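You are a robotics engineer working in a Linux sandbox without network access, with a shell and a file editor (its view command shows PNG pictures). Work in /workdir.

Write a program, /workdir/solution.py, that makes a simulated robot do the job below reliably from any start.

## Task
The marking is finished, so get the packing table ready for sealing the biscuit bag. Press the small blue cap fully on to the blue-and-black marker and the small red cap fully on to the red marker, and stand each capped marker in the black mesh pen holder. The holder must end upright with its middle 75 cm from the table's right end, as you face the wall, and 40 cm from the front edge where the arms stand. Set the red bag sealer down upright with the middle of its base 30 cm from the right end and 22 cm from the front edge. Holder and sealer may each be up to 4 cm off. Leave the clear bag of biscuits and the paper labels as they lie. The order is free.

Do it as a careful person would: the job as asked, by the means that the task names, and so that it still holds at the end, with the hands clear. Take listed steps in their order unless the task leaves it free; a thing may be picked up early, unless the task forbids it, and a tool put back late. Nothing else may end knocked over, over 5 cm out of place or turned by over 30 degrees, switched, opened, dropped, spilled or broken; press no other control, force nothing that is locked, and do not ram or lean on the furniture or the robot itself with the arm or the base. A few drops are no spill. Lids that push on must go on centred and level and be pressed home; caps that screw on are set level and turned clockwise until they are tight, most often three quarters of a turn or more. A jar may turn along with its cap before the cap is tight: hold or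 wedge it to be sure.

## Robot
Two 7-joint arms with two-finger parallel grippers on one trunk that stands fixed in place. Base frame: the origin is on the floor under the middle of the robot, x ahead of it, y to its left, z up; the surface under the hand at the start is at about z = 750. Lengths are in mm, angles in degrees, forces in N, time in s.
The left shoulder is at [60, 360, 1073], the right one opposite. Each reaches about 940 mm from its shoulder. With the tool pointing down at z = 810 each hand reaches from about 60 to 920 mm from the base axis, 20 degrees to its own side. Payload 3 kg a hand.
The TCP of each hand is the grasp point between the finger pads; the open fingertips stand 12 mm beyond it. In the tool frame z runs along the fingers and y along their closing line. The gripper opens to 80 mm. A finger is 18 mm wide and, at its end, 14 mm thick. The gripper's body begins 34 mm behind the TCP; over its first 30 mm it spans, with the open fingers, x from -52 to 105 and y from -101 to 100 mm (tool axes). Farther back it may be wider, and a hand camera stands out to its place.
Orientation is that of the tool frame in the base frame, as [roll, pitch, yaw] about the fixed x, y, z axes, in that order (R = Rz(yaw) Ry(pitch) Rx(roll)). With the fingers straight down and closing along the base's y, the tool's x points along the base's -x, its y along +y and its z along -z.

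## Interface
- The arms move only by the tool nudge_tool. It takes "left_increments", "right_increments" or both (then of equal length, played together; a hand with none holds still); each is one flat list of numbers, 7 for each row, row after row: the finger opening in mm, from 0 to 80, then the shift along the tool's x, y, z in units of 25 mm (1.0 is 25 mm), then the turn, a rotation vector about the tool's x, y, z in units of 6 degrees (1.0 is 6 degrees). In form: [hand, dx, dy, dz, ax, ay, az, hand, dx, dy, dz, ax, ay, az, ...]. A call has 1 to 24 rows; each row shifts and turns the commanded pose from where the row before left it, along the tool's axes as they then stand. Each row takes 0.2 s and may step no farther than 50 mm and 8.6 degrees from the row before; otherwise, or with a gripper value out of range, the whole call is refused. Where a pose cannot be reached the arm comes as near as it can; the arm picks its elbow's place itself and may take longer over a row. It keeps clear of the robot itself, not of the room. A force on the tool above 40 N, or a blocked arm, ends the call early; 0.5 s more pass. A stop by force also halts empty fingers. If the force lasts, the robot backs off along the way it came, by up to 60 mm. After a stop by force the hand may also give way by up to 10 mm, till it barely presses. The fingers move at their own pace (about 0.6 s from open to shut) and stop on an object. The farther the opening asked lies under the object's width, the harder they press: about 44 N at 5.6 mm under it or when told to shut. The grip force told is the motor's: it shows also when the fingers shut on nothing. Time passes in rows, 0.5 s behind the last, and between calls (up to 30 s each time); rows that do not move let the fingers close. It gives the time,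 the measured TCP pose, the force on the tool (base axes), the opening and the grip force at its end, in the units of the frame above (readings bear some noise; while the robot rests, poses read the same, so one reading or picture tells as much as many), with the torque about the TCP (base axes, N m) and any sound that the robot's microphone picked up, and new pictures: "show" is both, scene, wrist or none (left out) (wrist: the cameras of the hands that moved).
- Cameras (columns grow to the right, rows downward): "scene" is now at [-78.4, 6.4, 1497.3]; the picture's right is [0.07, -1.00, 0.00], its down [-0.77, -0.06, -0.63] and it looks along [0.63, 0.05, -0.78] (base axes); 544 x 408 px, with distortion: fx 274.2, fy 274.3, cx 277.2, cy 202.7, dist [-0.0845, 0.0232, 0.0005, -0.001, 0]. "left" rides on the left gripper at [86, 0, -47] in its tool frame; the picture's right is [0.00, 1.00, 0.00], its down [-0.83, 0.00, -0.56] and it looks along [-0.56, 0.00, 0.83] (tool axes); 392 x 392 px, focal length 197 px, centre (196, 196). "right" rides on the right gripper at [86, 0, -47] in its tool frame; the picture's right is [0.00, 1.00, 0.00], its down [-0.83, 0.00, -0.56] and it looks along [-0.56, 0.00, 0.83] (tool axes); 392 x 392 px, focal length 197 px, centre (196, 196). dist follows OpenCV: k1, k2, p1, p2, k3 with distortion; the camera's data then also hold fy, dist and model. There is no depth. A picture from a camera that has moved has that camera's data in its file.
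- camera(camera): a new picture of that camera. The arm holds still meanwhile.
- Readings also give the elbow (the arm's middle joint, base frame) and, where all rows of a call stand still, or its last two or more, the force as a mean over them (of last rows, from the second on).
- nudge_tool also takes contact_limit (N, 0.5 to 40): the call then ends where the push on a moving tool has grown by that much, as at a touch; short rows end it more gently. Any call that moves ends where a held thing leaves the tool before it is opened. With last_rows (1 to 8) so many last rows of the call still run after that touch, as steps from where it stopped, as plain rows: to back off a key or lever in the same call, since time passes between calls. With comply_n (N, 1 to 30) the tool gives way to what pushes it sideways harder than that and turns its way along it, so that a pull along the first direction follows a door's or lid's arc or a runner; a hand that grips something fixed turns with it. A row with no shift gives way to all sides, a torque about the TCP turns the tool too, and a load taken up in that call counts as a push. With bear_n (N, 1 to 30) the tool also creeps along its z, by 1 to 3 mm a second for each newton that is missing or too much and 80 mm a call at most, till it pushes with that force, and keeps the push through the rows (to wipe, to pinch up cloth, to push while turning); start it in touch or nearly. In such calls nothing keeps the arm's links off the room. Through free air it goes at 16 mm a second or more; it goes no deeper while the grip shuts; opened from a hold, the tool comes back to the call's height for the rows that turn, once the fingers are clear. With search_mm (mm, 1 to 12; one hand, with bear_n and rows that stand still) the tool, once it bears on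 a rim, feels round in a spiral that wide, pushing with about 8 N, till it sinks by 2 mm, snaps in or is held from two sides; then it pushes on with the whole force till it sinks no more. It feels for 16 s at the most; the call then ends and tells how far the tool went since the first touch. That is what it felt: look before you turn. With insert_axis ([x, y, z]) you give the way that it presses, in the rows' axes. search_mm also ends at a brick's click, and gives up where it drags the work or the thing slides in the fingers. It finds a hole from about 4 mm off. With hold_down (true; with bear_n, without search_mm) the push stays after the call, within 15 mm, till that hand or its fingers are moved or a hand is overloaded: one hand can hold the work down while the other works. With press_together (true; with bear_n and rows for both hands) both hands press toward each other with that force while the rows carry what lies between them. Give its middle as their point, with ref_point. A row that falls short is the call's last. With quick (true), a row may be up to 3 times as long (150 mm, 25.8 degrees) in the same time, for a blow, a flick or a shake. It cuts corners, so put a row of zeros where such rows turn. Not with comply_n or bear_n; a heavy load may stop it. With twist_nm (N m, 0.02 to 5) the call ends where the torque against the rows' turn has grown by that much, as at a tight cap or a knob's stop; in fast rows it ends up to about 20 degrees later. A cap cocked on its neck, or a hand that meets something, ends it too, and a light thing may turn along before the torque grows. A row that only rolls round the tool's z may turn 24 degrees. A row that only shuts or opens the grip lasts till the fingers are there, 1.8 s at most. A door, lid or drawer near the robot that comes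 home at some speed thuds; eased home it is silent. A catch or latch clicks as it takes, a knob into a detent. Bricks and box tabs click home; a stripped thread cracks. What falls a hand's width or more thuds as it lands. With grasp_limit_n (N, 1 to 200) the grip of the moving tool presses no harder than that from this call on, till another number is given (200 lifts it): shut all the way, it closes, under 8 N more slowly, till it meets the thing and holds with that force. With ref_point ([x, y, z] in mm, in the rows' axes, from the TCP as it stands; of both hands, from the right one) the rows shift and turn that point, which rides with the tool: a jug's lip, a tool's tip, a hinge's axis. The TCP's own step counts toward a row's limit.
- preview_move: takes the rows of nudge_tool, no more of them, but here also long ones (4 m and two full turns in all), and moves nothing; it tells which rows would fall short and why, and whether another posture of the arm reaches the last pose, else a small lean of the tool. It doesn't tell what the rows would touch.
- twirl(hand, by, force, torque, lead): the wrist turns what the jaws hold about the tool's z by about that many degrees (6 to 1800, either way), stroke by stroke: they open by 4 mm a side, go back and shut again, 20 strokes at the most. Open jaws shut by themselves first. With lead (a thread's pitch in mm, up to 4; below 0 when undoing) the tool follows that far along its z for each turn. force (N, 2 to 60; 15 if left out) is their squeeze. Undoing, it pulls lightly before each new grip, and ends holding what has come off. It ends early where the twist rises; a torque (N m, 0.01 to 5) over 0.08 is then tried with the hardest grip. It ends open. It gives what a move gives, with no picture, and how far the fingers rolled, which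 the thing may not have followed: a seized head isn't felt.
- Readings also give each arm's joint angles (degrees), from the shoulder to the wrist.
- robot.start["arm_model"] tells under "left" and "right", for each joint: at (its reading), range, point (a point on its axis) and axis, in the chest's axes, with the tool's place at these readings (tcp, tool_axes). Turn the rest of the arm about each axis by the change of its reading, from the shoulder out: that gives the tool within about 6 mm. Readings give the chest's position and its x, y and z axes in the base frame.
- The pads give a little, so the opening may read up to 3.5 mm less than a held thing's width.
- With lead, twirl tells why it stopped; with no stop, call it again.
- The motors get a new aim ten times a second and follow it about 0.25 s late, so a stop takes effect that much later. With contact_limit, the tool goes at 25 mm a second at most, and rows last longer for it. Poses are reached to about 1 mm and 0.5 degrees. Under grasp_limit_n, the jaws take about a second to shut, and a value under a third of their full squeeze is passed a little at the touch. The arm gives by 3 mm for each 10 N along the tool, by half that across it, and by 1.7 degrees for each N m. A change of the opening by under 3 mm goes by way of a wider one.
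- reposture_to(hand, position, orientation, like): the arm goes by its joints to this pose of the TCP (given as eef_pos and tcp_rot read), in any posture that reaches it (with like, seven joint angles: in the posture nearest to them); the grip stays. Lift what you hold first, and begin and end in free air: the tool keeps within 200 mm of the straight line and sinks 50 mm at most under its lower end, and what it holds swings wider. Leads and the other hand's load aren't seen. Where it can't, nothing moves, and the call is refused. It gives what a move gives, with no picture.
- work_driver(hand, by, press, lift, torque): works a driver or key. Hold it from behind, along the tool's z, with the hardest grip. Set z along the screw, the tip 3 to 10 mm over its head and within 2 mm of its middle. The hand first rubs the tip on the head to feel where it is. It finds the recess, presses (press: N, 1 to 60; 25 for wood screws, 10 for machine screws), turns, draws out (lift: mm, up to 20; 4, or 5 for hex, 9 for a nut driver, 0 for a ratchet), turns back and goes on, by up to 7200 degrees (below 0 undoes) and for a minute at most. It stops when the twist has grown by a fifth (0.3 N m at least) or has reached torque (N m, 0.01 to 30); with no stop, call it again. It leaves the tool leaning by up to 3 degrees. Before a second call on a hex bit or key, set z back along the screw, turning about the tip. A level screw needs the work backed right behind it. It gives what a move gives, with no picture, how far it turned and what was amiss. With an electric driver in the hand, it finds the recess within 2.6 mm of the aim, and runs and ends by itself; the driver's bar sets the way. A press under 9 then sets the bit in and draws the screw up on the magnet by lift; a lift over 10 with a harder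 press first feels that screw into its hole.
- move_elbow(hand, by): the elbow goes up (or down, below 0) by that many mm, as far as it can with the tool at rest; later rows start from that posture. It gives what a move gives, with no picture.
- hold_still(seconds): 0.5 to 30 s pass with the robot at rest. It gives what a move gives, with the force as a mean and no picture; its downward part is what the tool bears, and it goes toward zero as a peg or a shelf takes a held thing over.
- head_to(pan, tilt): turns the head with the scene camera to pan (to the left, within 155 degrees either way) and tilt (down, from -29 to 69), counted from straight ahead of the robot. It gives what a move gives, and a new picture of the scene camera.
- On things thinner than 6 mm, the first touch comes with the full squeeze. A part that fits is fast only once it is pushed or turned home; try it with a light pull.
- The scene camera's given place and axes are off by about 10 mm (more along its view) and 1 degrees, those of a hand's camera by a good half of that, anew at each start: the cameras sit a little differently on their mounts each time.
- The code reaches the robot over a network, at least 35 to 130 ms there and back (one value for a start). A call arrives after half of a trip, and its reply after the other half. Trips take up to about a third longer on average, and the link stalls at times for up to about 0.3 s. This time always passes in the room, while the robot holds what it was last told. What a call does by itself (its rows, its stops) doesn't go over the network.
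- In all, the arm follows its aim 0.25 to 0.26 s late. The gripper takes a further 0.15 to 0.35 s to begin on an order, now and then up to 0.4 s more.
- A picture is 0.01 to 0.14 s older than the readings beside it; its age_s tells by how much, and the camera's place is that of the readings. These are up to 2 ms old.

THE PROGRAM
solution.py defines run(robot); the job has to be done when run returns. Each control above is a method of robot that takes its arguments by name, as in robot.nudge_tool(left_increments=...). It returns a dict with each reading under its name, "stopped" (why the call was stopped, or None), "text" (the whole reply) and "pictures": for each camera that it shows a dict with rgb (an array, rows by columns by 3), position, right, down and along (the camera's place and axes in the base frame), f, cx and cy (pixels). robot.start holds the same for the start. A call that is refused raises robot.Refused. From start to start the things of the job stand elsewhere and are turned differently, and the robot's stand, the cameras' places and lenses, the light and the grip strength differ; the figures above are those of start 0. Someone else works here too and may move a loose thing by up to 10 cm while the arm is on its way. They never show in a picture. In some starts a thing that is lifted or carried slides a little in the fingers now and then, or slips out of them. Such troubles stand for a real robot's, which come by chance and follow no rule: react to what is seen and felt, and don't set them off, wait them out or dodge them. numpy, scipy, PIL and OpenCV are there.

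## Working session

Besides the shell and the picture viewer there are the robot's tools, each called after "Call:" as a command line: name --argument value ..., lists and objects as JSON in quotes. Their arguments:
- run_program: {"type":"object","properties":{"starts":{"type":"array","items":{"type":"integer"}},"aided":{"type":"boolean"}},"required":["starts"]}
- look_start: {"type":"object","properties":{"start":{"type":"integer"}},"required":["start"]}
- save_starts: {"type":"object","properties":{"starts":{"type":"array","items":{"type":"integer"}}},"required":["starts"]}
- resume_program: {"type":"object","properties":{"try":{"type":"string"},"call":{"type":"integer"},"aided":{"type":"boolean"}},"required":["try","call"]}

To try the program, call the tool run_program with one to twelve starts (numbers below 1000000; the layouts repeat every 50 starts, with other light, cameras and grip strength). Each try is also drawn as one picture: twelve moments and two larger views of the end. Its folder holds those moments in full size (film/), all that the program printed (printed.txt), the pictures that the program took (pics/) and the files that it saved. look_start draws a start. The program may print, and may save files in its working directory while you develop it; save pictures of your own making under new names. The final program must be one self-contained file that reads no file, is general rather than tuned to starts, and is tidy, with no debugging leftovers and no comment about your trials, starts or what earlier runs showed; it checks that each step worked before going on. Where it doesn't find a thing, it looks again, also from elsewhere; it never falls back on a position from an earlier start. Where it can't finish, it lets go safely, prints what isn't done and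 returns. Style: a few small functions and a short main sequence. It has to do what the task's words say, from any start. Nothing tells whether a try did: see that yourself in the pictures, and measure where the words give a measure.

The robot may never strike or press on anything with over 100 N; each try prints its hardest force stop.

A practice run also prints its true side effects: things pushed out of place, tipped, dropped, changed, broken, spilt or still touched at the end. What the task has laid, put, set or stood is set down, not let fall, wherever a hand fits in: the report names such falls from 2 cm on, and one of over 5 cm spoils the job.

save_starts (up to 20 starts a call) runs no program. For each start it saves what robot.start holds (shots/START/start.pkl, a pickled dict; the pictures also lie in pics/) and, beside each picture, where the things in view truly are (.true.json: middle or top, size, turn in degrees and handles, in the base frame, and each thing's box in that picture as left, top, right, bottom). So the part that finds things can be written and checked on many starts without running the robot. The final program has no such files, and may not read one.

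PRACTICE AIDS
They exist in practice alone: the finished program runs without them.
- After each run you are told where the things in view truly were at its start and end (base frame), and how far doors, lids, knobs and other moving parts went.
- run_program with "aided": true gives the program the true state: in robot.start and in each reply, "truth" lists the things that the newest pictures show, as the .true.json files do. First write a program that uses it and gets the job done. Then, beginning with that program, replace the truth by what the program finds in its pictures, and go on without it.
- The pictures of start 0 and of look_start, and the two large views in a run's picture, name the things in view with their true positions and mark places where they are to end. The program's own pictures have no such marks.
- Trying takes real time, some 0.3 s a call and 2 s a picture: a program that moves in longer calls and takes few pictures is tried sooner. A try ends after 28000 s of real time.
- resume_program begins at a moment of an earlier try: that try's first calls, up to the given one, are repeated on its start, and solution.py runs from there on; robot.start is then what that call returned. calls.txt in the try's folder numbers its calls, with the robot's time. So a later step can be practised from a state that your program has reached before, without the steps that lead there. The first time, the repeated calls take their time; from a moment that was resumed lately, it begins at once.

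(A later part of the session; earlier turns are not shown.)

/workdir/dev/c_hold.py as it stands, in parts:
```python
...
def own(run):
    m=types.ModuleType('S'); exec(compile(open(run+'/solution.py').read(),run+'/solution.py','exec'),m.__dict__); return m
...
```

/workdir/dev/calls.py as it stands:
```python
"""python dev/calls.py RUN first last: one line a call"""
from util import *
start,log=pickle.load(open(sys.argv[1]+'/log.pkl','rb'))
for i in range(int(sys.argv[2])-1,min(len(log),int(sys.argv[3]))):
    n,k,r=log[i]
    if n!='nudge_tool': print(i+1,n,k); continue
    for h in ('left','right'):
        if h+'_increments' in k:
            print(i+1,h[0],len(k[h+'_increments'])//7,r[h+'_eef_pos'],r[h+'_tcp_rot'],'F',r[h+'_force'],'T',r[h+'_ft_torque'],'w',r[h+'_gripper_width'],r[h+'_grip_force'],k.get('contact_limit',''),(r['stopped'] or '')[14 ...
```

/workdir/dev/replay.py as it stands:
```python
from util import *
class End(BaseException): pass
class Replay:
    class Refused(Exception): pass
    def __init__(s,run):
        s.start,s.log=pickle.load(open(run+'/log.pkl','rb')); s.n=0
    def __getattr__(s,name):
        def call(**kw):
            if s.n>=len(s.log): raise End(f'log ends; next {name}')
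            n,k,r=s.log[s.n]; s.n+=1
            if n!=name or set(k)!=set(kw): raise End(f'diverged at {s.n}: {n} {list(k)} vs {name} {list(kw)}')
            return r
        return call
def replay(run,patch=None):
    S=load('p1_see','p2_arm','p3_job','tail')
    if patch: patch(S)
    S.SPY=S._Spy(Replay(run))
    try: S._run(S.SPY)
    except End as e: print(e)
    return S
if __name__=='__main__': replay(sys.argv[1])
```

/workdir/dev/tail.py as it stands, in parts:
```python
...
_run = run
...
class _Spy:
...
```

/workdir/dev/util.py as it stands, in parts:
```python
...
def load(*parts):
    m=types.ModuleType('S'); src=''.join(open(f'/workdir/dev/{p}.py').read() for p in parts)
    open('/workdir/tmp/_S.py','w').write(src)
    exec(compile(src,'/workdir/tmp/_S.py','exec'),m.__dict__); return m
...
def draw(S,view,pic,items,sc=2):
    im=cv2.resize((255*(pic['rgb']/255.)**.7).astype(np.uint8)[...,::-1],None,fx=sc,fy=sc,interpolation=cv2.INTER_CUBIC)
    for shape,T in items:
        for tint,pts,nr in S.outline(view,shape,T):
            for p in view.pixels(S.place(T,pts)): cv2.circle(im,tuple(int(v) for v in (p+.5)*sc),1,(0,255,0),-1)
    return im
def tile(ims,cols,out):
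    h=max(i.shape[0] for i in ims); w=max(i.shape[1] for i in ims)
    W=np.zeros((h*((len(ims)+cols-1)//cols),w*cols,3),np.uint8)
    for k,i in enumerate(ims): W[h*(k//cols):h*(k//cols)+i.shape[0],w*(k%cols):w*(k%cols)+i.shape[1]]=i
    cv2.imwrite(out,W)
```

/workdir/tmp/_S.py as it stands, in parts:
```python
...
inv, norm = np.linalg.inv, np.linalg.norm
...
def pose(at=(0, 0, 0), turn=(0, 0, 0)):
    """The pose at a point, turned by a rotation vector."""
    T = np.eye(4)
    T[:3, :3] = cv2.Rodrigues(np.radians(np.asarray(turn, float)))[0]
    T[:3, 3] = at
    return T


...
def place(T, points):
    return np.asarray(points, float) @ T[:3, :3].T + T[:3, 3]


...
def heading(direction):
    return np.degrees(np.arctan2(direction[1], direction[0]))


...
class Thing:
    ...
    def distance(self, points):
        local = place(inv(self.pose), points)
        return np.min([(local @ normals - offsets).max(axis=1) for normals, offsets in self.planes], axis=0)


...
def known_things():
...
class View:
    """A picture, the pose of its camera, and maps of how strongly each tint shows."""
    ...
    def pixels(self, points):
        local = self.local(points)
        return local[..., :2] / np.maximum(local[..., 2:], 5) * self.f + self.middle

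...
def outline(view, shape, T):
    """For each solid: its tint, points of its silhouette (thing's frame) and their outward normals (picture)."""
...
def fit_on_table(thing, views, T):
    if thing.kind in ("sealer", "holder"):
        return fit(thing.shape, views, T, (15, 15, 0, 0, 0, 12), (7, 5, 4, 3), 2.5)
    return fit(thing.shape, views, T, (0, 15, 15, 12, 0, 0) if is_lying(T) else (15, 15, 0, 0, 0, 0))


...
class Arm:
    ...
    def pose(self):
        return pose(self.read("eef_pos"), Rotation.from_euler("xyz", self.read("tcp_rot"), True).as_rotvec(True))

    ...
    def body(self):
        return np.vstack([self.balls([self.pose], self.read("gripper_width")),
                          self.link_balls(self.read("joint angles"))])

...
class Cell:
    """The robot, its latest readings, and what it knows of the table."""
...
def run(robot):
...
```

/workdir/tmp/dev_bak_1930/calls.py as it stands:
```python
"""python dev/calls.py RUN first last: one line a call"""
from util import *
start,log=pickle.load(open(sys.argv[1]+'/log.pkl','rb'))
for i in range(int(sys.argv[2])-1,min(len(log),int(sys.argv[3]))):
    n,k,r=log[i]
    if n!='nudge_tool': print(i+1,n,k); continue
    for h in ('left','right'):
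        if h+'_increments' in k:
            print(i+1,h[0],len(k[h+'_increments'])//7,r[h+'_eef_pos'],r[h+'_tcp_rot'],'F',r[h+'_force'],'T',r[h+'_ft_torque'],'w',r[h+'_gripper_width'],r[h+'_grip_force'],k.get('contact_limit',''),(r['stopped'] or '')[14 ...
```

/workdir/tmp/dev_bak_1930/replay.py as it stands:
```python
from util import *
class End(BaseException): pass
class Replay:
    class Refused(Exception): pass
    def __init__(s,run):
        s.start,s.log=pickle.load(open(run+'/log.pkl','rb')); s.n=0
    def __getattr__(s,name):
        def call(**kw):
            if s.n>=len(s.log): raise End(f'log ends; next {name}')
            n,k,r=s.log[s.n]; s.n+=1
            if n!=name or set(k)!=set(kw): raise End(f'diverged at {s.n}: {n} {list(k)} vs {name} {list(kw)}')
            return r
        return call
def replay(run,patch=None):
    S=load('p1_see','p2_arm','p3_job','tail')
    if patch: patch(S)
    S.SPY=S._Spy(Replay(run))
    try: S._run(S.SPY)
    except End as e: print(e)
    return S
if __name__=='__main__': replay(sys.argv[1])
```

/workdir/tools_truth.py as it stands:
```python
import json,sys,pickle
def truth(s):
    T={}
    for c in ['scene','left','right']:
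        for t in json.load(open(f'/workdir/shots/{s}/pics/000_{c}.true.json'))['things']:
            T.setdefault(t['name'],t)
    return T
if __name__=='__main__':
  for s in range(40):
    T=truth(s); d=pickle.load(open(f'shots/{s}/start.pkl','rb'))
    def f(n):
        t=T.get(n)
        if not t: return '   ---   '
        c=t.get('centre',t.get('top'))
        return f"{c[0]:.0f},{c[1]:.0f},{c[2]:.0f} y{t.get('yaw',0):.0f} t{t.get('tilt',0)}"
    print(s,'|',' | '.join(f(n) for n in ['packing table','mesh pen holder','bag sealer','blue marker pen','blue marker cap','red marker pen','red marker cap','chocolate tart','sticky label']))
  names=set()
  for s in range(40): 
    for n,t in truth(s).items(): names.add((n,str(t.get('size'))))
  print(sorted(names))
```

```bash
cd /workdir/dev; export OMP_NUM_THREADS=1 OPENBLAS_NUM_THREADS=1; cat > t_seal.py <<'EOF'
from util import *
import glob
for f in sorted(glob.glob('../runs/0[12]*/log.pkl')):
    if int(f.split('/')[2][:3])<17: continue
    start,log=pickle.load(open(f,'rb')); out=[]; cur=None
    for i,(n,k,r) in enumerate(log):
        if n!='nudge_tool' or 'right_increments' not in k: continue
        w,g,z=r['right_gripper_width'],r['right_grip_force'],r['right_eef_pos'][2]
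        if cur is None and g>10 and w>17 and z>950: cur=dict(i=i+1,z=z,g=g,w=w,rot=np.round(r['right_tcp_rot']),F=[])
        elif cur is not None:
            if g>10 and w>17: cur['F'].append(r['right_force'][2]); cur['ze']=z
            else:
                print(f.split('/')[2],cur['i'],'g',cur['g'],'w',cur['w'],'z',cur['z'],cur['rot'],'F',cur['F'],'slide',round(cur.get('ze',0)-cur['z'],1), 'LOST' if w<5 else ''); cur=None
EOF
python t_seal.py
```

```text
017_start2 145 g 25.2 w 37.1 z 1016.7 [-180.   -0. -132.] F [-9.5, -9.3, -6.0] slide 10.1 
017_start3 125 g 24.8 w 36.9 z 1016.5 [-180.   -0. -120.] F [-9.4, -9.1, -4.0] slide 6.0 
017_start5 119 g 27.0 w 36.8 z 1015.8 [-180.   -0.  164.] F [-9.0, -9.1, -4.3] slide 0.8 
017_start8 116 g 31.2 w 36.9 z 1015.7 [180.   0. 122.] F [-10.0, -9.2, -4.3] slide -0.1 
018_start10 124 g 31.4 w 36.8 z 1016.5 [-180.   -0.  112.] F [-8.9, -10.0, -6.1] slide 0.5 
018_start11 122 g 23.5 w 37.1 z 1016.9 [ 180.   -0. -172.] F [-10.0, -9.4, -4.9] slide 6.8 
018_start12 130 g 20.4 w 36.9 z 1016.0 [ 180.    0. -179.] F [-8.9, -9.4, -4.7] slide 9.7 
018_start13 153 g 41.5 w 29.6 z 1016.5 [ 162.   14. -164.] F [-9.2, -9.4, -7.3] slide 0.2 
018_start14 138 g 33.2 w 36.7 z 1016.2 [180.  -0. 136.] F [10.8, 7.9, -4.8] slide 23.1 
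018_start14 163 g 32.6 w 36.8 z 1016.0 [-180.    0.  132.] F [-9.7, -8.9, -8.9] slide -0.2 
018_start16 140 g 41.9 w 36.7 z 1015.9 [-180.    0. -173.] F [-9.8] slide 17.7 LOST
018_start16 156 g 41.6 w 37.0 z 1015.5 [-180.    0. -174.] F [-10.9, -8.8, -3.5] slide 2.0 
018_start18 115 g 26.0 w 36.8 z 1015.6 [ 180.    0. -149.] F [-9.1, -9.1, -3.8] slide 1.5 
018_start9 122 g 30.0 w 37.0 z 1016.1 [180.  -0. 160.] F [-9.7, -9.5, -4.9] slide 2.8 
019_start14 136 g 33.6 w 37.0 z 1004.3 [-180.   -0.  136.] F [-9.3, -9.6, -4.7] slide 2.6 
019_start16 138 g 41.9 w 36.7 z 1005.2 [ 180.    0. -173.] F [-9.8, -8.1, -9.3, -8.6, -9.3, -6.2] slide 12.6 
019_start16 161 g 42.1 w 36.3 z 1004.7 [ 180.    0. -173.] F [-8.5, -10.3, -8.9] slide 0.2 
019_start19 136 g 21.3 w 36.8 z 1005.8 [ 180.   -0. -106.] F [-10.6] slide 20.0 
019_start19 139 g 20.5 w 37.1 z 1027.0 [-180.   -0. -107.] F [] slide -1027.0 
019_start19 161 g 20.8 w 36.8 z 1005.2 [ 180.    0. -107.] F [-10.4, -9.2, -5.1] slide 9.5 
019_start20 114 g 24.3 w 36.8 z 1005.2 [180.  -0. 124.] F [-10.4, -8.8, -4.0] slide 3.3 
019_start21 126 g 38.8 w 36.9 z 1005.1 [-180.    0.  150.] F [-10.2, -10.1, -6.2] slide 3.7 
019_start38 118 g 32.6 w 37.0 z 1006.0 [-180.    0.  124.] F [-9.2, -9.2, -8.4, -8.3, -8.8, -4.6] slide 0.4 
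020_start22 641 g 43.7 w 36.8 z 1005.2 [180.   0. 135.] F [-10.6, -9.2, -8.0] slide 2.9 
020_start24 311 g 28.4 w 36.6 z 1005.8 [-180.    0.  111.] F [-10.0, -8.7, -7.0] slide 0.3 
021_start23 297 g 37.1 w 36.9 z 1005.3 [180.   0. -98.] F [-10.1, -9.4, -6.2] slide 0.3 
021_start24 147 g 28.0 w 37.0 z 1004.9 [-180.   -0.  110.] F [-9.6, -9.8, -9.2] slide 0.5 
021_start25 130 g 39.1 w 36.6 z 1005.2 [180.  -0. -92.] F [-9.5, -9.3, -9.6] slide 0.0 
021_start26 133 g 32.2 w 37.1 z 1005.4 [180.   0. 100.] F [-9.7, -9.0, -5.1] slide 2.5 
022_start27 126 g 32.0 w 37.0 z 1005.6 [-180.   -0.  120.] F [-9.8, -9.2, -6.9] slide 2.0 
022_start28 120 g 31.3 w 36.8 z 1005.1 [180.   0. -96.] F [-8.7, -9.4, -5.1] slide 0.7 
022_start29 133 g 28.9 w 36.8 z 1004.9 [ 180.    0. -108.] F [-8.3, -8.2, -4.5] slide 0.4 
022_start30 128 g 24.3 w 36.8 z 1005.7 [ 180.    0. -100.] F [-9.0, -9.1, -9.1] slide 5.7 
022_start31 132 g 37.0 w 36.8 z 1005.7 [-180.    0. -102.] F [-8.1, -8.8, -4.7] slide 0.8 
022_start32 129 g 28.1 w 36.9 z 1005.3 [-180.    0.  174.] F [-9.2, -9.8, -4.2] slide 5.7 
023_start15 125 g 26.9 w 37.1 z 1005.7 [-180.    0.  -84.] F [-8.7, -9.1, -4.8] slide 6.7 
023_start17 124 g 34.4 w 36.8 z 1005.4 [ 180.   -0. -116.] F [-8.2, -9.1, -4.7] slide 0.5 
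023_start33 129 g 32.8 w 36.8 z 1005.4 [ 180.    0. -146.] F [-9.7, -8.9, -6.2] slide 0.2 
023_start34 126 g 24.6 w 37.4 z 1005.0 [180.   0. 107.] F [-9.9, -9.3, -4.3] slide 1.4 
023_start35 131 g 45.4 w 37.0 z 1004.8 [-180.    0.  102.] F [-8.1, -8.2, -7.9] slide 0.0 
023_start36 121 g 39.3 w 36.6 z 1005.8 [ 180.    0. -110.] F [-10.1, -9.1, -8.4] slide -0.1 
023_start37 131 g 29.3 w 30.5 z 1005.3 [ 162.   14. -150.] F [-10.7, -9.5, -8.9] slide 3.2 
023_start39 117 g 31.3 w 36.9 z 1004.4 [ 180.   -0. -106.] F [-1.1, -5.2] slide 25.9 
023_start39 140 g 30.4 w 36.9 z 1005.4 [ 180.   -0. -107.] F [-8.6, -10.0, -4.6] slide 2.9 
024_start0 189 g 43.8 w 36.7 z 1005.3 [-180.    0.  -88.] F [-9.5, -9.6, -4.0] slide 1.4 
024_start1 147 g 41.7 w 36.7 z 1005.6 [-180.    0.   99.] F [-9.8, -9.3, -8.6] slide 0.2 
025_start2 210 g 25.0 w 36.8 z 1005.0 [-180.    0. -132.] F [-9.9] slide 22.2 
025_start2 215 g 24.8 w 36.9 z 1020.7 [-180.   -0. -132.] F [] slide -1020.7 
025_start2 235 g 25.8 w 37.1 z 1005.7 [ 180.    0. -133.] F [-9.2, -9.6, -6.8] slide 7.6 
025_start3 156 g 24.8 w 37.1 z 1006.0 [ 180.    0. -120.] F [-8.9, -9.6, -4.2] slide 5.1 
025_start7 145 g 23.2 w 36.9 z 1005.4 [-180.    0.  115.] F [-8.3, -9.9, -5.4] slide 4.2 
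025_start7 166 g 22.4 w 36.8 z 1005.4 [180.   0. 115.] F [-9.2, -9.6, -3.5] slide 5.2 
025_start7 269 g 22.9 w 36.9 z 1005.4 [180.  -0. 115.] F [-9.4, -9.9, -4.9] slide 3.8 
025_start7 331 g 22.5 w 36.9 z 1005.0 [-180.    0.  115.] F [-10.2, -9.5, -6.8] slide 7.4 
025_start7 351 g 22.9 w 36.7 z 1005.5 [-180.   -0.  114.] F [-9.3, -9.3, -4.0] slide 5.1 
025_start7 406 g 22.7 w 37.1 z 1004.4 [-180.    0.  114.] F [-9.5, -9.6, -4.2] slide -2.0 
025_start7 452 g 22.8 w 37.8 z 1005.4 [180.   0. 111.] F [-9.8, -9.4, -3.0] slide 0.3 
025_start7 489 g 22.8 w 37.4 z 1005.8 [180.   0. 128.] F [-8.4, -9.2, -4.8] slide 0.7 
025_start7 542 g 23.4 w 36.9 z 1005.7 [180.  -0. 127.] F [-8.9, -8.9, -3.6] slide 4.9 
025_start7 591 g 23.3 w 37.6 z 1005.3 [180.   0. 123.] F [-9.7, -8.9, -4.6] slide -0.8 
025_start7 626 g 22.7 w 37.0 z 1004.8 [180.   0. 123.] F [-9.1, -9.1, -4.6] slide 3.1 
025_start7 682 g 22.4 w 37.4 z 1005.0 [180.   0. 121.] F [-8.6, -9.7, -4.2] slide 6.4 
025_start7 744 g 23.0 w 37.4 z 1005.5 [-180.   -0.  118.] F [-10.5, -9.3, -6.9] slide 5.6 
025_start7 766 g 23.3 w 37.6 z 1004.9 [-180.    0.  136.] F [-9.9, -8.9, -3.7] slide 8.3 
025_start7 826 g 23.0 w 37.1 z 1004.9 [-180.    0.  137.] F [-9.9, -9.1, -7.6] slide 5.6 
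025_start7 874 g 23.2 w 37.2 z 1005.8 [-180.   -0.  135.] F [-9.2, -9.5, -6.2] slide 6.5 
026_start5 285 g 26.3 w 37.2 z 1004.7 [-180.    0.  164.] F [-9.4, -9.8, -3.7] slide 2.4 
026_start7 276 g 23.4 w 37.0 z 1006.0 [-180.   -0.  115.] F [-4.9, -3.6] slide 0.2 
026_start7 302 g 23.0 w 36.9 z 1005.3 [180.   0. 115.] F [-3.9, -3.3] slide -0.3 
026_start7 328 g 23.2 w 37.1 z 1005.4 [180.  -0. 115.] F [-4.9, -4.4] slide 0.5 
026_start7 435 g 22.6 w 36.9 z 1006.1 [180.   0. 114.] F [-6.3, -10.0, -3.9] slide 17.8 
```

```bash
cd /workdir/dev; export OMP_NUM_THREADS=1 OPENBLAS_NUM_THREADS=1; cat util.py; cat t_find.py; cat c_sight.py; cat data.py
```

```text
import sys,pickle,glob,time,types,numpy as np,cv2
sys.path.insert(0,'/workdir')
from tools_truth import truth
np.set_printoptions(precision=1,suppress=True,linewidth=170)
def load(*parts):
    m=types.ModuleType('S'); src=''.join(open(f'/workdir/dev/{p}.py').read() for p in parts)
    open('/workdir/tmp/_S.py','w').write(src)
    exec(compile(src,'/workdir/tmp/_S.py','exec'),m.__dict__); return m
NAMES={'sealer':'bag sealer','holder':'mesh pen holder','blue marker':'blue marker pen','red marker':'red marker pen','blue cap':'blue marker cap','red cap':'red marker cap'}
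def draw(S,view,pic,items,sc=2):
    im=cv2.resize((255*(pic['rgb']/255.)**.7).astype(np.uint8)[...,::-1],None,fx=sc,fy=sc,interpolation=cv2.INTER_CUBIC)
    for shape,T in items:
        for tint,pts,nr in S.outline(view,shape,T):
            for p in view.pixels(S.place(T,pts)): cv2.circle(im,tuple(int(v) for v in (p+.5)*sc),1,(0,255,0),-1)
    return im
def tile(ims,cols,out):
    h=max(i.shape[0] for i in ims); w=max(i.shape[1] for i in ims)
    W=np.zeros((h*((len(ims)+cols-1)//cols),w*cols,3),np.uint8)
    for k,i in enumerate(ims): W[h*(k//cols):h*(k//cols)+i.shape[0],w*(k%cols):w*(k%cols)+i.shape[1]]=i
    cv2.imwrite(out,W)
"""replay a run, print every find with its error, draw the chosen ones: python dev/t_find.py RUN [numbers]"""
from replay import *
import replay as R
ims=[]
def patch(S):
    view=S.Arm.view
    def v(self,pic):
        w=view(self,pic); w.pic=pic; return w
    S.Arm.view=v; S.DBG=lambda *a:None
    find=S.find
    def f(th,views,*a,**k):
        T=find(th,views,*a,**k); t=S.SPY.truth.get(NAMES[th.name])
        P=T if T is not None else th.pose
        print(len(ims),'call',len(S.SPY.log),th.name,None if T is None else (T[:2,3].round(),round(S.heading(T[:2,2 if S.is_lying(T) else 0]))),'err',T[:2,3]-t['centre'][:2] if t and T is not None else '',getattr(th,'dbg',''))
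        ims.append(draw(S,views[-1],views[-1].pic,[(th.shape,P)] if P is not None else [],1.6))
        return T
    S.find=f
try: replay(sys.argv[1],patch)
except Exception as e: print(repr(e))
sel=[int(x) for x in sys.argv[2:]] or range(len(ims))[-6:]
tile([ims[i] for i in sel],3,'tmp/f.png')
"""collect sight() views from logged runs: python c_sight.py 'glob' out.pkl"""
from c_hold import *
def collect(run):
    S=own(run); out=[]; holds=[]; fh=S.find_hold; V0=S.View.__init__; si=S.sight
    def init(s,picture,camera): V0(s,picture,camera); s.pic={k:picture[k] for k in ('rgb','f','cx','cy')}
    S.View.__init__=init
    def sight(arm,thing):
        before=thing.pose; v=si(arm,thing)
        out.append(dict(run=run[-11:],n=len(S.SPY.log),name=thing.name,views=[(v.pic,v.camera,v.clear.astype(np.uint8))],before=before,got=thing.pose,tool=arm.pose,t=S.SPY.truth.get(NAMES[thing.name]),capped=thing.capped)); return v
    def find_hold(shape,views,hold,*a):
        holds.append(dict(run=run[-11:],n=len(S.SPY.log),views=[(v.pic,v.camera,v.clear.astype(np.uint8)) for v in views],hold=hold)); r=fh(shape,views,hold,*a); find_hold.dbg=(); return r
    def dbg(tag,arm,*a):
        if tag=='hold':
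            t=S.SPY.truth.get(NAMES[arm.load.name])
            holds[-1].update(name=arm.load.name,capped=arm.load.capped,true=S.place(S.inv(arm.pose),t['centre']),got=arm.hold,tool=arm.pose,t=t)
    S.sight=sight; S.find_hold=find_hold; S.DBG=dbg; S.print=lambda *a:None
    S.SPY=S._Spy(Replay(run))
    try: S._run(S.SPY)
    except End as e: print(e)
    return out,[h for h in holds if 'name' in h]
if __name__=='__main__':
    R=[collect(run) for run in sorted(glob.glob(sys.argv[1]))]
    pickle.dump([d for r in R for d in r[0]],open(f'../tmp/s{sys.argv[2]}.pkl','wb')); pickle.dump([d for r in R for d in r[1]],open(f'../tmp/h{sys.argv[2]}.pkl','wb'))
"""calibrated survey views with truth from logs"""
from util import *
def survey_views(S,run,n=2):
    start,log=pickle.load(open(run+'/log.pkl','rb')); s=int(run.split('start')[1])%50
    cell=S.Cell(types.SimpleNamespace(start=start)); views=[]
    for arm in (cell.right,cell.left):
        P=[r['pictures'][arm.side] for nm,k,r in log if nm=='camera' and k['camera']==arm.side][:n]
        arm.calibrate(P)
        for p in P:
            v=arm.view(p); v.pic=p; views.append(v)
    return s,cell,views
```

```bash
cd /workdir/dev; export OMP_NUM_THREADS=1 OPENBLAS_NUM_THREADS=1; head -12 c_hold.py; cat > c_find.py <<'EOF'
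"""collect every find() of logged runs: python c_find.py 'glob' tag"""
from c_hold import *
def collect(run):
    S=own(run); out=[]; V0=S.View.__init__; fi=S.find
    def init(s,picture,camera): V0(s,picture,camera); s.pic={k:picture[k] for k in ('rgb','f','cx','cy')}
    S.View.__init__=init
    def find(thing,views,*a):
        before=thing.pose; T=fi(thing,views,*a)
        if len(views)<3 or thing.name=='sealer':
            out.append(dict(run=run.split('/')[-1],n=len(S.SPY.log),name=thing.name,views=[(v.pic,v.camera,v.clear.astype(np.uint8)) for v in views],before=before,got=T,t=S.SPY.truth.get(NAMES[thing.name]),capped=thing.capped,dbg=getattr(thing,'dbg',None)))
        return T
    S.find=find; S.DBG=lambda *a:None; S.print=lambda *a:None
    S.SPY=S._Spy(Replay(run))
    try: S._run(S.SPY)
    except End as e: print(run,e)
    except Exception as e: print(run,repr(e))
    return out
if __name__=='__main__':
    pickle.dump([d for g in sys.argv[2:] for run in sorted(glob.glob(g)) for d in collect(run)],open(f'../tmp/find_{sys.argv[1]}.pkl','wb'))
EOF
(timeout 560 python c_find.py a '../runs/022_*' '../runs/026_*' & timeout 560 python c_find.py b '../runs/023_*' '../runs/025_start[23]' '../runs/021_start2[56]'; wait); ls -la ../tmp/find_*
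```

```text
"""collect find_hold inputs from logged runs: python c_hold.py 'glob' out.pkl"""
from replay import *
def own(run):
    m=types.ModuleType('S'); exec(compile(open(run+'/solution.py').read(),run+'/solution.py','exec'),m.__dict__); return m
def collect(run):
    S=own(run); out=[]; fh=S.find_hold; V0=S.View.__init__
    def init(s,picture,camera): V0(s,picture,camera); s.pic={k:picture[k] for k in ('rgb','f','cx','cy')}
    S.View.__init__=init
    def find_hold(shape,views,hold,*a):
        out.append(dict(run=run[-11:],n=len(S.SPY.log),views=[(v.pic,v.camera,v.clear.astype(np.uint8)) for v in views],hold=hold)); r=fh(shape,views,hold,*a); find_hold.dbg=(); return r
    def dbg(tag,arm,*a):
        if tag=='hold':
-rw-r--r-- 1 agent agent 134123658 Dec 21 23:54 ../tmp/find_a.pkl
-rw-r--r-- 1 agent agent 169809076 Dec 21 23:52 ../tmp/find_b.pkl
```

```bash
cd /workdir/dev; export OMP_NUM_THREADS=1 OPENBLAS_NUM_THREADS=1; cat > t_seal2.py <<'EOF'
from util import *
S=load('p1_see','p2_arm','p3_job')
D=[d for t in 'ab' for d in pickle.load(open(f'../tmp/find_{t}.pkl','rb')) if d['name']=='sealer' and d['t']]
def views(d):
    out=[]
    for pic,cam,clear in d['views']:
        v=S.View(pic,cam); v.clear=clear.astype(np.float32); v.pic=pic; out.append(v)
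    return out
def true(d): return S.pose((*d['t']['centre'][:2],750),S.Z*d['t']['yaw'])
def err(d,T):
    if T is None: return None
    E=S.inv(true(d))@T; return np.r_[S.place(E,(-40,0,0))[:2]-[-40,0],S.heading(E[:2,0])].round(1)
if __name__=='__main__':
  for k,d in enumerate(D):
    if len(d['views'])<3: print(k,d['run'],d['n'],'before',err(d,d['before']),'got',err(d,d['got']),d['dbg'])
EOF
python t_seal2.py
```

```text
1 022_start27 121 before [0.1 0.4 0. ] got [-0.5 -0.7 -0.1] (np.float64(1.0), np.int64(71), 1)
2 022_start27 132 before [ 4.4  0.2 -0.1] got [-0.4 -0.5 -0.3] (np.float64(1.0), np.int64(70), 1)
5 022_start28 116 before [ 0.3  3.7 -0. ] got [-0.5  1.2 -0.3] (np.float64(0.99), np.int64(102), 1)
6 022_start28 126 before [ 1.3 -0.4  0.1] got [ 1.5  0.8 -0.1] (np.float64(0.98), np.int64(100), 1)
9 022_start29 127 before [-2.5  0.8  0.1] got [ 0.2 -0.6  0.3] (np.float64(0.99), np.int64(102), 1)
10 022_start29 139 before [ 3.9 -0.   0.2] got [ 3.4 -0.6  0.1] (np.float64(0.99), np.int64(102), 1)
13 022_start30 122 before [-2.   2.9 -0.3] got [ 0.2 -1.2  0.1] (np.float64(0.98), np.int64(103), 1)
14 022_start30 134 before [10.9 -0.5  0. ] got [-0.2 -1.4 -0.6] (np.float64(0.92), np.int64(106), 1)
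18 022_start31 128 before [-0.2  4.6 -0.5] got [-0.1  0.1 -0.3] (np.float64(0.99), np.int64(104), 1)
19 022_start31 138 before [ 7.9 -1.4  0.5] got [ 0.5 -1.   0.3] (np.float64(1.0), np.int64(116), 1)
22 022_start32 126 before [-0.4  3.2 -0.1] got [-0.1  0.4  0.1] (np.float64(1.0), np.int64(102), 1)
23 022_start32 135 before [14.3 -1.7 -0. ] got [  7.8   1.5 179.7] (np.float64(0.79), np.int64(57), 2)
28 026_start5 279 before [-1.3  2.   0.5] got [-1.7  0.8 -0.7] (np.float64(0.99), np.int64(70), 1)
29 026_start5 291 before [7.  1.2 0.3] got [-3.  -5.1 -4.3] (np.float64(0.86), np.int64(61), 1)
35 026_start7 269 before [ 1.6 -0.7  1.6] got [14.7  0.8  0.1] (np.float64(0.78), np.int64(57), 2)
36 026_start7 271 before [14.7  0.8  0.1] got [15.7  0.8  0.1] (np.float64(0.73), np.int64(51), 2)
38 026_start7 295 before [ 1.9 -0.5  1.6] got [15.2  0.7 -0.2] (np.float64(0.78), np.int64(56), 2)
39 026_start7 297 before [15.2  0.7 -0.2] got [15.9  0.8 -0. ] (np.float64(0.73), np.int64(51), 2)
41 026_start7 321 before [ 1.2 -1.5  1.6] got [14.2  0.2 -0.2] (np.float64(0.78), np.int64(56), 2)
42 026_start7 323 before [14.2  0.2 -0.2] got [15.8  0.1 -0.3] (np.float64(0.73), np.int64(51), 2)
45 026_start7 429 before [ 2.1 -0.9  1.3] got [13.2  0.2 -0.4] (np.float64(0.79), np.int64(57), 2)
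46 026_start7 441 before [12.6 -5.6  0.6] got [-0.7  0.1 -0.3] (np.float64(1.0), np.int64(67), 1)
49 023_start15 121 before [-0.6 -1.   0.2] got [-1.4 -0.2  1.3] (np.float64(1.0), np.int64(73), 1)
50 023_start15 131 before [10.9  1.1  0.5] got [-2.9 -0.2  1. ] (np.float64(1.0), np.int64(72), 1)
53 023_start17 119 before [-0.3 -1.5  1.4] got [-0.4 -0.7 -0. ] (np.float64(0.99), np.int64(103), 1)
54 023_start17 130 before [ 2.4  1.2 -0.1] got [-0.9 -0.3 -0.2] (np.float64(0.99), np.int64(104), 1)
57 023_start33 124 before [-1.5 -1.4  0.8] got [-0.7 -0.9  0.3] (np.float64(1.0), np.int64(105), 1)
58 023_start33 135 before [ 2.8 -0.1  0.2] got [-0.3 -0.3 -0.4] (np.float64(0.99), np.int64(107), 1)
61 023_start34 120 before [1.6 3.7 0.4] got [-0.1 -0.8  0.4] (np.float64(1.0), np.int64(71), 1)
62 023_start34 132 before [4.4 0.4 0.4] got [ 0.2 -1.6 -0. ] (np.float64(0.99), np.int64(70), 1)
65 023_start35 125 before [-2.2  0.   0.4] got [-2.3  0.1 -0.4] (np.float64(1.0), np.int64(72), 1)
66 023_start35 137 before [-1.8  0.3 -0.3] got [-1.8  0.  -0.5] (np.float64(0.99), np.int64(71), 1)
69 023_start36 115 before [ 0.6  0.6 -0.6] got [-1.6  1.  -0.4] (np.float64(0.98), np.int64(101), 1)
70 023_start36 127 before [0.1 0.7 0.3] got [-1.7  1.2  0.1] (np.float64(0.99), np.int64(102), 1)
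73 023_start37 126 before [-3.7  1.8  0.8] got [-0.8  1.4  2.1] (np.float64(0.73), np.int64(72), 2)
74 023_start37 137 before [-1.2  0.3  0.2] got [ 0.9  5.  -0.1] (np.float64(0.58), np.int64(59), 2)
77 023_start39 113 before [-2.1 -1.7  1.5] got [ 0.3  0.  -0. ] (np.float64(0.99), np.int64(104), 1)
79 023_start39 136 before [ 0.1 -1.9  1.3] got [ 5.5 -0.5 -0.2] (np.float64(0.96), np.int64(99), 1)
80 023_start39 146 before [ 8.   0.4 -0.4] got [ 0.8  0.6 -0.5] (np.float64(0.99), np.int64(109), 1)
86 025_start2 205 before [ 1.  -0.5 -0.5] got [-1.   0.1 -1.1] (np.float64(1.0), np.int64(71), 1)
88 025_start2 230 before [ 3.4 -0.5 -0.3] got [ 3.   0.7 -1.1] (np.float64(0.97), np.int64(70), 1)
89 025_start2 241 before [12.9 -1.6 -0.1] got [-1.3 -0.  -0.7] (np.float64(0.97), np.int64(67), 1)
93 025_start3 152 before [-0.8 -2.4  0.5] got [ 0.3 -0.2 -0.1] (np.float64(1.0), np.int64(103), 1)
94 025_start3 162 before [11.3  1.2 -0.2] got [-0.8 -0.3 -0.3] (np.float64(0.92), np.int64(109), 1)
97 021_start25 125 before [-1.5  0.6  1.4] got [-1.5 -1.   0.3] (np.float64(1.0), np.int64(105), 1)
98 021_start25 136 before [-0.5 -1.5  0.2] got [-1.4 -1.5  0.2] (np.float64(0.99), np.int64(104), 1)
102 021_start26 128 before [1.5 0.8 0.1] got [-0.1 -1.   0.5] (np.float64(0.99), np.int64(100), 1)
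103 021_start26 139 before [ 5.6  1.5 -0.4] got [ 0.1 -4.8  1.6] (np.float64(0.79), np.int64(81), 2)
```

```bash
cd /workdir/dev; export OMP_NUM_THREADS=1 OPENBLAS_NUM_THREADS=1; cat > tmp_b.py <<'EOF'
from t_seal2 import *
ims=[]
th=S.known_things()['sealer']
for k in (35,23,73,74,103,46):
    d=D[k]; v=views(d)[0]
    im=draw(S,v,v.pic,[(th.shape,d['got'])],1.3)
    for tint,pts,nr in S.outline(v,th.shape,true(d)):
        for p in v.pixels(S.place(true(d),pts)): cv2.circle(im,tuple(int(x) for x in (p+.5)*1.3),1,(255,255,0),-1)
    T,sh,c=S.fit_on_table(th,[v],true(d)); print(k,err(d,T),sh,c)
    ims.append(im)
tile(ims,3,'../tmp/f.png')
EOF
python tmp_b.py
```

```text
35 [0.8 1.4 0.2] 0.6857142857142857 48
23 [-0.1  1.2 -0.3] 0.9224137931034483 107
73 [-0.8  1.4  2.2] 0.6868686868686869 68
74 [0.6 1.4 2.1] 0.6176470588235294 63
103 [ 0.1 -5.8  2. ] 0.8640776699029126 89
46 [-0.8  0.1 -0.3] 1.0 67
```

View /workdir/tmp/f.png

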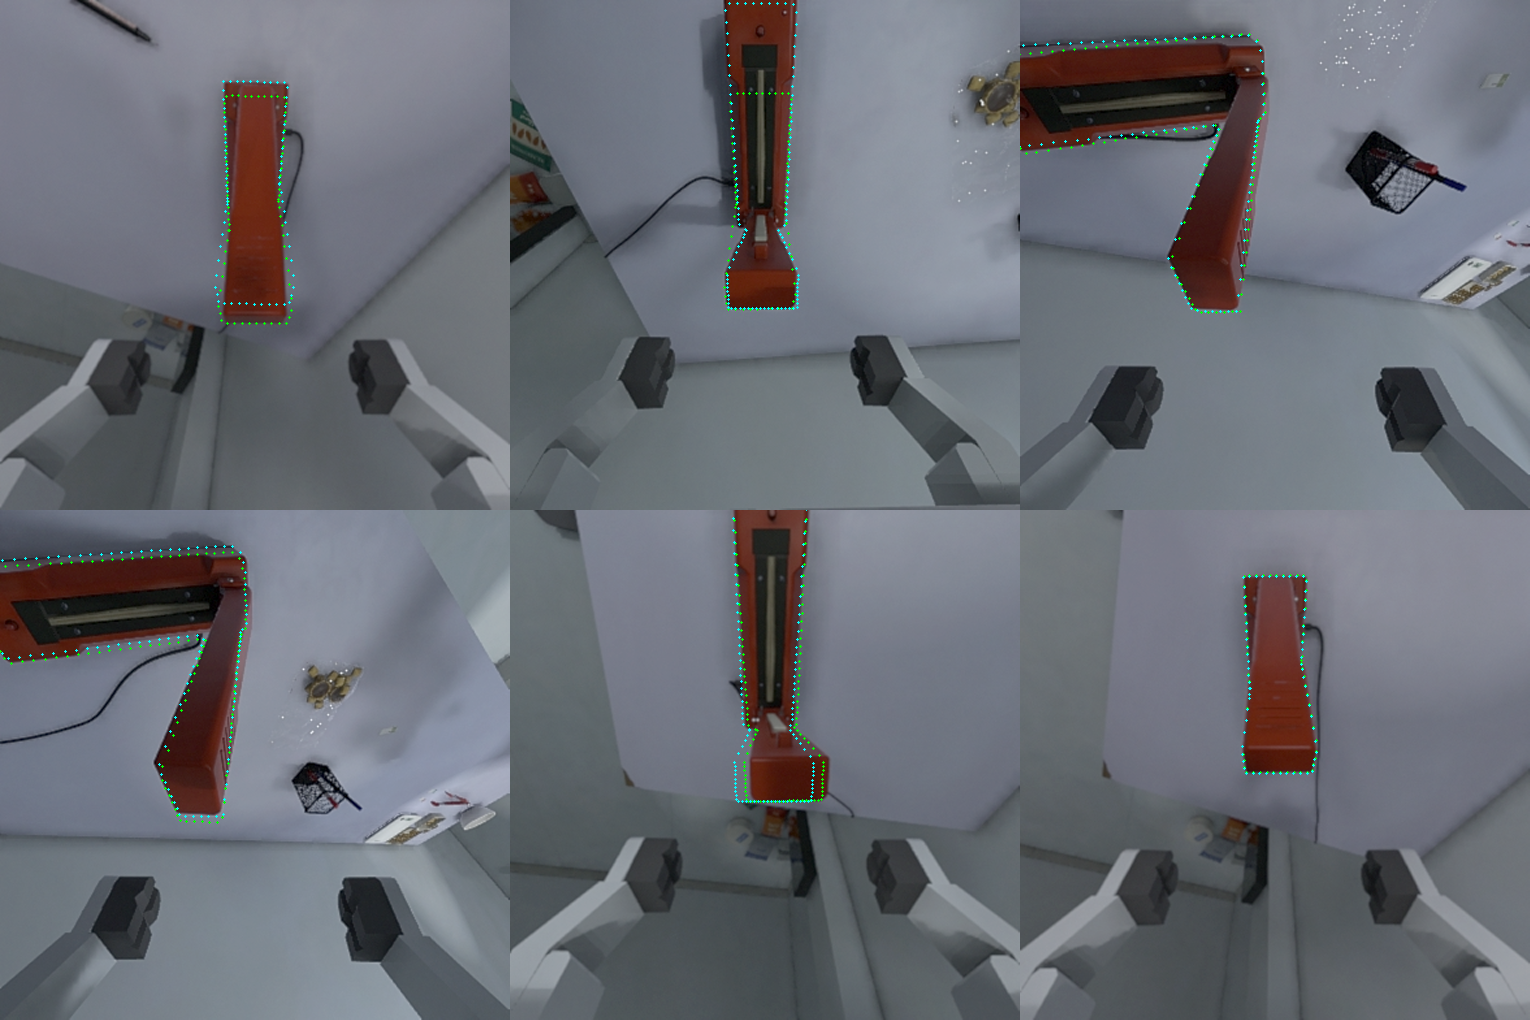

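```bash
cd /workdir/dev; export OMP_NUM_THREADS=1 OPENBLAS_NUM_THREADS=1; cat > tmp_b.py <<'EOF'
from util import *
start,log=pickle.load(open(sys.argv[1]+'/log.pkl','rb'))
last=None
for i,(n,k,r) in enumerate(log):
    if isinstance(r,dict):
        for t in r.get('truth') or []:
            if t['name']=='sealer arm':
                if last is None: print(t)
                c=t['centre']
                if last is None or np.abs(np.subtract(c,last)).max()>1: print(i+1,c,'(last seen',seen if last else 0,')'); last=c
                seen=i+1
EOF
python tmp_b.py ../runs/026_start7; python calls.py ../runs/026_start7 208 240; grep -h "sealer arm turns" -r ../runs/02[2-6]*/*.txt | head -3
```

```text
{'name': 'sealer arm', 'centre': [733.0, -219.0, 920.0], 'handles': [[744.0, -243.0, 1000.0]], 'moves': 'turns', 'axis': [0.91, 0.42, 0.0], 'pivot': [721.0, -194.0, 819.0], 'now': 0.1, 'shut_open': [0.0, 70.0]}
1 [733.0, -219.0, 920.0] (last seen 0 )
251 [740.0, -233.0, 914.0] (last seen 238 )
277 [742.0, -235.0, 934.0] (last seen 276 )
280 [740.0, -233.0, 914.0] (last seen 279 )
303 [741.0, -236.0, 933.0] (last seen 302 )
306 [740.0, -233.0, 914.0] (last seen 305 )
329 [741.0, -236.0, 934.0] (last seen 328 )
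332 [740.0, -233.0, 914.0] (last seen 331 )
364 [740.0, -231.0, 915.0] (last seen 353 )
436 [742.0, -233.0, 935.0] (last seen 435 )
437 [547.0, -265.0, 936.0] (last seen 436 )
438 [546.0, -265.0, 932.0] (last seen 437 )
439 [544.0, -250.0, 920.0] (last seen 438 )
208 l 24 [599.6, -90.6, 897.7] [-135.3, 8.2, 126.2] F [-0.1, -0.2, -0.1] T [-0.01, 0.0, -0.01] w 9.2 23.7  
209 l 24 [656.7, -73.0, 831.7] [-179.7, -31.8, -108.6] F [0.2, 0.0, -0.7] T [0.0, 0.01, 0.0] w 9.2 23.3  
210 l 2 [658.7, -72.2, 787.0] [-179.8, -31.8, -108.7] F [-0.6, -0.6, 0.7] T [0.0, 0.03, 0.0] w 9.2 22.7  
211 l 24 [657.7, -73.4, 765.1] [-179.9, -31.8, -108.6] F [0.6, 0.5, -0.7] T [-0.02, -0.01, 0.01] w 9.2 23.0 2.5  17 (left hand): the force on the tool changed
212 l 5 [657.7, -73.4, 765.2] [-179.9, -31.8, -108.6] F [0.2, 0.0, -0.2] T [0.0, 0.02, 0.01] w 25.0 0.1  
213 l 4 [657.3, -73.7, 834.1] [179.7, -32.0, -108.3] F [-0.1, -0.1, 0.0] T [-0.03, -0.02, 0.0] w 25.0 0.1  
214 l 23 [521.3, 332.4, 1199.3] [-180.0, 0.3, 179.6] F [0.8, -0.6, -0.1] T [0.0, 0.01, -0.01] w 25.0 0.0  
215 reposture_to {'hand': 'left', 'position': [520.0, 330.0, 1200.0], 'orientation': [180, 0, 180], 'like': [11.21, -8.12, 6.93, 117.65, 1.04, 70.41, 17.72]}
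216 r 20 [536.3, -198.1, 786.8] [-179.9, 0.3, 179.4] F [-0.4, -0.1, 0.0] T [-0.02, -0.02, -0.01] w 9.0 22.6  
217 r 24 [536.2, -197.6, 762.6] [-179.9, -0.3, 179.5] F [0.5, 0.3, 0.5] T [0.01, -0.01, -0.04] w 9.0 23.1 2.5  17 (right hand): the force on the tool change
218 r 5 [536.2, -197.6, 762.6] [-179.9, -0.3, 179.5] F [-0.1, 0.5, 0.9] T [0.01, -0.01, -0.03] w 24.6 0.1  
219 r 4 [535.2, -197.9, 831.4] [-179.9, -0.3, 179.5] F [0.0, 0.4, -0.7] T [0.0, 0.03, 0.01] w 24.6 0.0  
220 r 14 [519.2, -329.3, 1203.8] [179.9, 0.1, 179.8] F [-0.8, -0.3, -0.7] T [-0.02, -0.02, -0.02] w 24.6 0.1  
221 reposture_to {'hand': 'right', 'position': [520.0, -330.0, 1200.0], 'orientation': [180, 0, 180], 'like': [7.33, -9.92, 5.26, 117.99, 0.95, 71.89, 12.21]}
222 r 7 [471.3, -431.4, 1110.8] [179.7, -30.3, -179.6] F [-0.4, -0.3, 0.0] T [-0.01, -0.02, -0.01] w 80.2 0.0  
223 camera {'camera': 'right'}
224 r 7 [619.7, -269.1, 1129.3] [-179.6, -12.1, -180.0] F [0.2, -0.3, 0.4] T [0.03, 0.02, -0.06] w 80.2 0.1  
225 camera {'camera': 'right'}
226 l 10 [600.9, 101.2, 1110.4] [179.9, -12.2, 160.2] F [-1.0, -0.4, 0.8] T [-0.02, -0.06, 0.05] w 80.1 0.0  
227 camera {'camera': 'left'}
228 l 7 [470.2, 288.5, 1097.8] [-179.8, -21.7, 179.6] F [0.5, 0.4, 0.2] T [-0.04, -0.01, -0.04] w 80.1 0.1  
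229 camera {'camera': 'left'}
230 l 10 [520.1, 399.5, 1101.0] [-179.6, -0.3, 134.9] F [-0.6, 0.3, 0.9] T [0.01, 0.01, 0.01] w 80.1 0.0  
231 r 11 [537.5, -193.1, 834.1] [-180.0, 0.2, 178.6] F [-1.2, 0.3, 0.6] T [-0.04, 0.0, 0.0] w 20.8 0.0  
232 camera {'camera': 'right'}
233 r 2 [537.2, -192.5, 789.6] [-179.9, 0.1, 179.1] F [0.0, 0.3, 0.2] T [-0.01, -0.05, -0.02] w 20.8 0.1  
234 r 1 [536.1, -193.5, 790.5] [-179.9, 0.1, 178.6] F [-0.6, 1.2, -0.5] T [-0.01, -0.03, -0.02] w 20.8 0.0  
235 r 18 [535.2, -193.4, 763.0] [179.6, 0.0, 179.1] F [1.0, 0.4, 0.2] T [0.0, 0.02, 0.01] w 20.8 0.0 3 
236 r 5 [535.3, -193.4, 763.1] [179.6, 0.0, 179.1] F [0.4, 0.7, 0.6] T [0.02, 0.0, -0.03] w 8.9 22.7  
237 r 3 [536.0, -194.0, 784.9] [179.6, 0.0, 179.1] F [0.4, -0.2, 0.2] T [0.02, 0.02, 0.02] w 8.9 22.7  
238 r 6 [518.3, -399.4, 815.9] [-179.8, -0.1, -135.5] F [1.0, 0.7, -0.6] T [0.0, 0.03, 0.0] w 8.9 22.9  
239 l 15 [659.3, -82.4, 836.8] [179.9, -32.0, 69.3] F [0.2, 0.1, 0.5] T [-0.01, 0.0, -0.04] w 28.2 0.0  
240 camera {'camera': 'left'}
```

```bash
cd /workdir/dev; export OMP_NUM_THREADS=1 OPENBLAS_NUM_THREADS=1; cat > tmp_b.py <<'EOF'
from util import *
S=load('p1_see','p2_arm','p3_job')
start,log=pickle.load(open('../runs/026_start7/log.pkl','rb'))
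cell=S.Cell(types.SimpleNamespace(start=start)); th=cell.things['sealer']; th.pose=S.pose((763,-283,750),S.Z*-65)
for n in (211,243,244,246,248):
    cell.readings=log[n-1][2]; a=cell.left; B=a.body(); g=th.distance(B[:,:3])-B[:,3]; k=g.argsort()[:3]
    print(n,g[k],'tool',S.place(S.inv(a.pose),B[k,:3]).round().tolist(),'sealer',S.place(S.inv(th.pose),B[k,:3]).round().tolist())
    for t in cell.readings.get('truth') or []:
        if t['name']=='sealer arm': print(t['now'])
EOF
python tmp_b.py
```

```text
211 [68.5 70.7 79.3] tool [[0.0, -69.0, -67.0], [0.0, -86.0, -50.0], [86.0, 0.0, -57.0]] sealer [[-213.0, 67.0, 72.0], [-194.0, 74.0, 58.0], [-203.0, -37.0, 109.0]]
0.1
243 [15.9 19.3 26.7] tool [[0.0, 69.0, -96.0], [0.0, 69.0, -67.0], [0.0, 86.0, -50.0]] sealer [[-143.0, 1.0, 124.0], [-154.0, 12.0, 99.0], [-149.0, 30.0, 85.0]]
244 [ 8.   8.2 15.4] tool [[0.0, 69.0, -96.0], [0.0, 69.0, -67.0], [0.0, 86.0, -50.0]] sealer [[-142.0, -1.0, 101.0], [-153.0, 10.0, 76.0], [-147.0, 28.0, 62.0]]
246 [ 8.3  8.8 15.9] tool [[0.0, 69.0, -96.0], [-0.0, 69.0, -67.0], [0.0, 86.0, -50.0]] sealer [[-142.0, 1.0, 101.0], [-153.0, 12.0, 77.0], [-148.0, 30.0, 62.0]]
248 [ 7.8  8.4 15.1] tool [[0.0, 69.0, -96.0], [0.0, 69.0, -67.0], [-0.0, 86.0, -50.0]] sealer [[-141.0, 3.0, 102.0], [-152.0, 14.0, 78.0], [-147.0, 32.0, 63.0]]
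```

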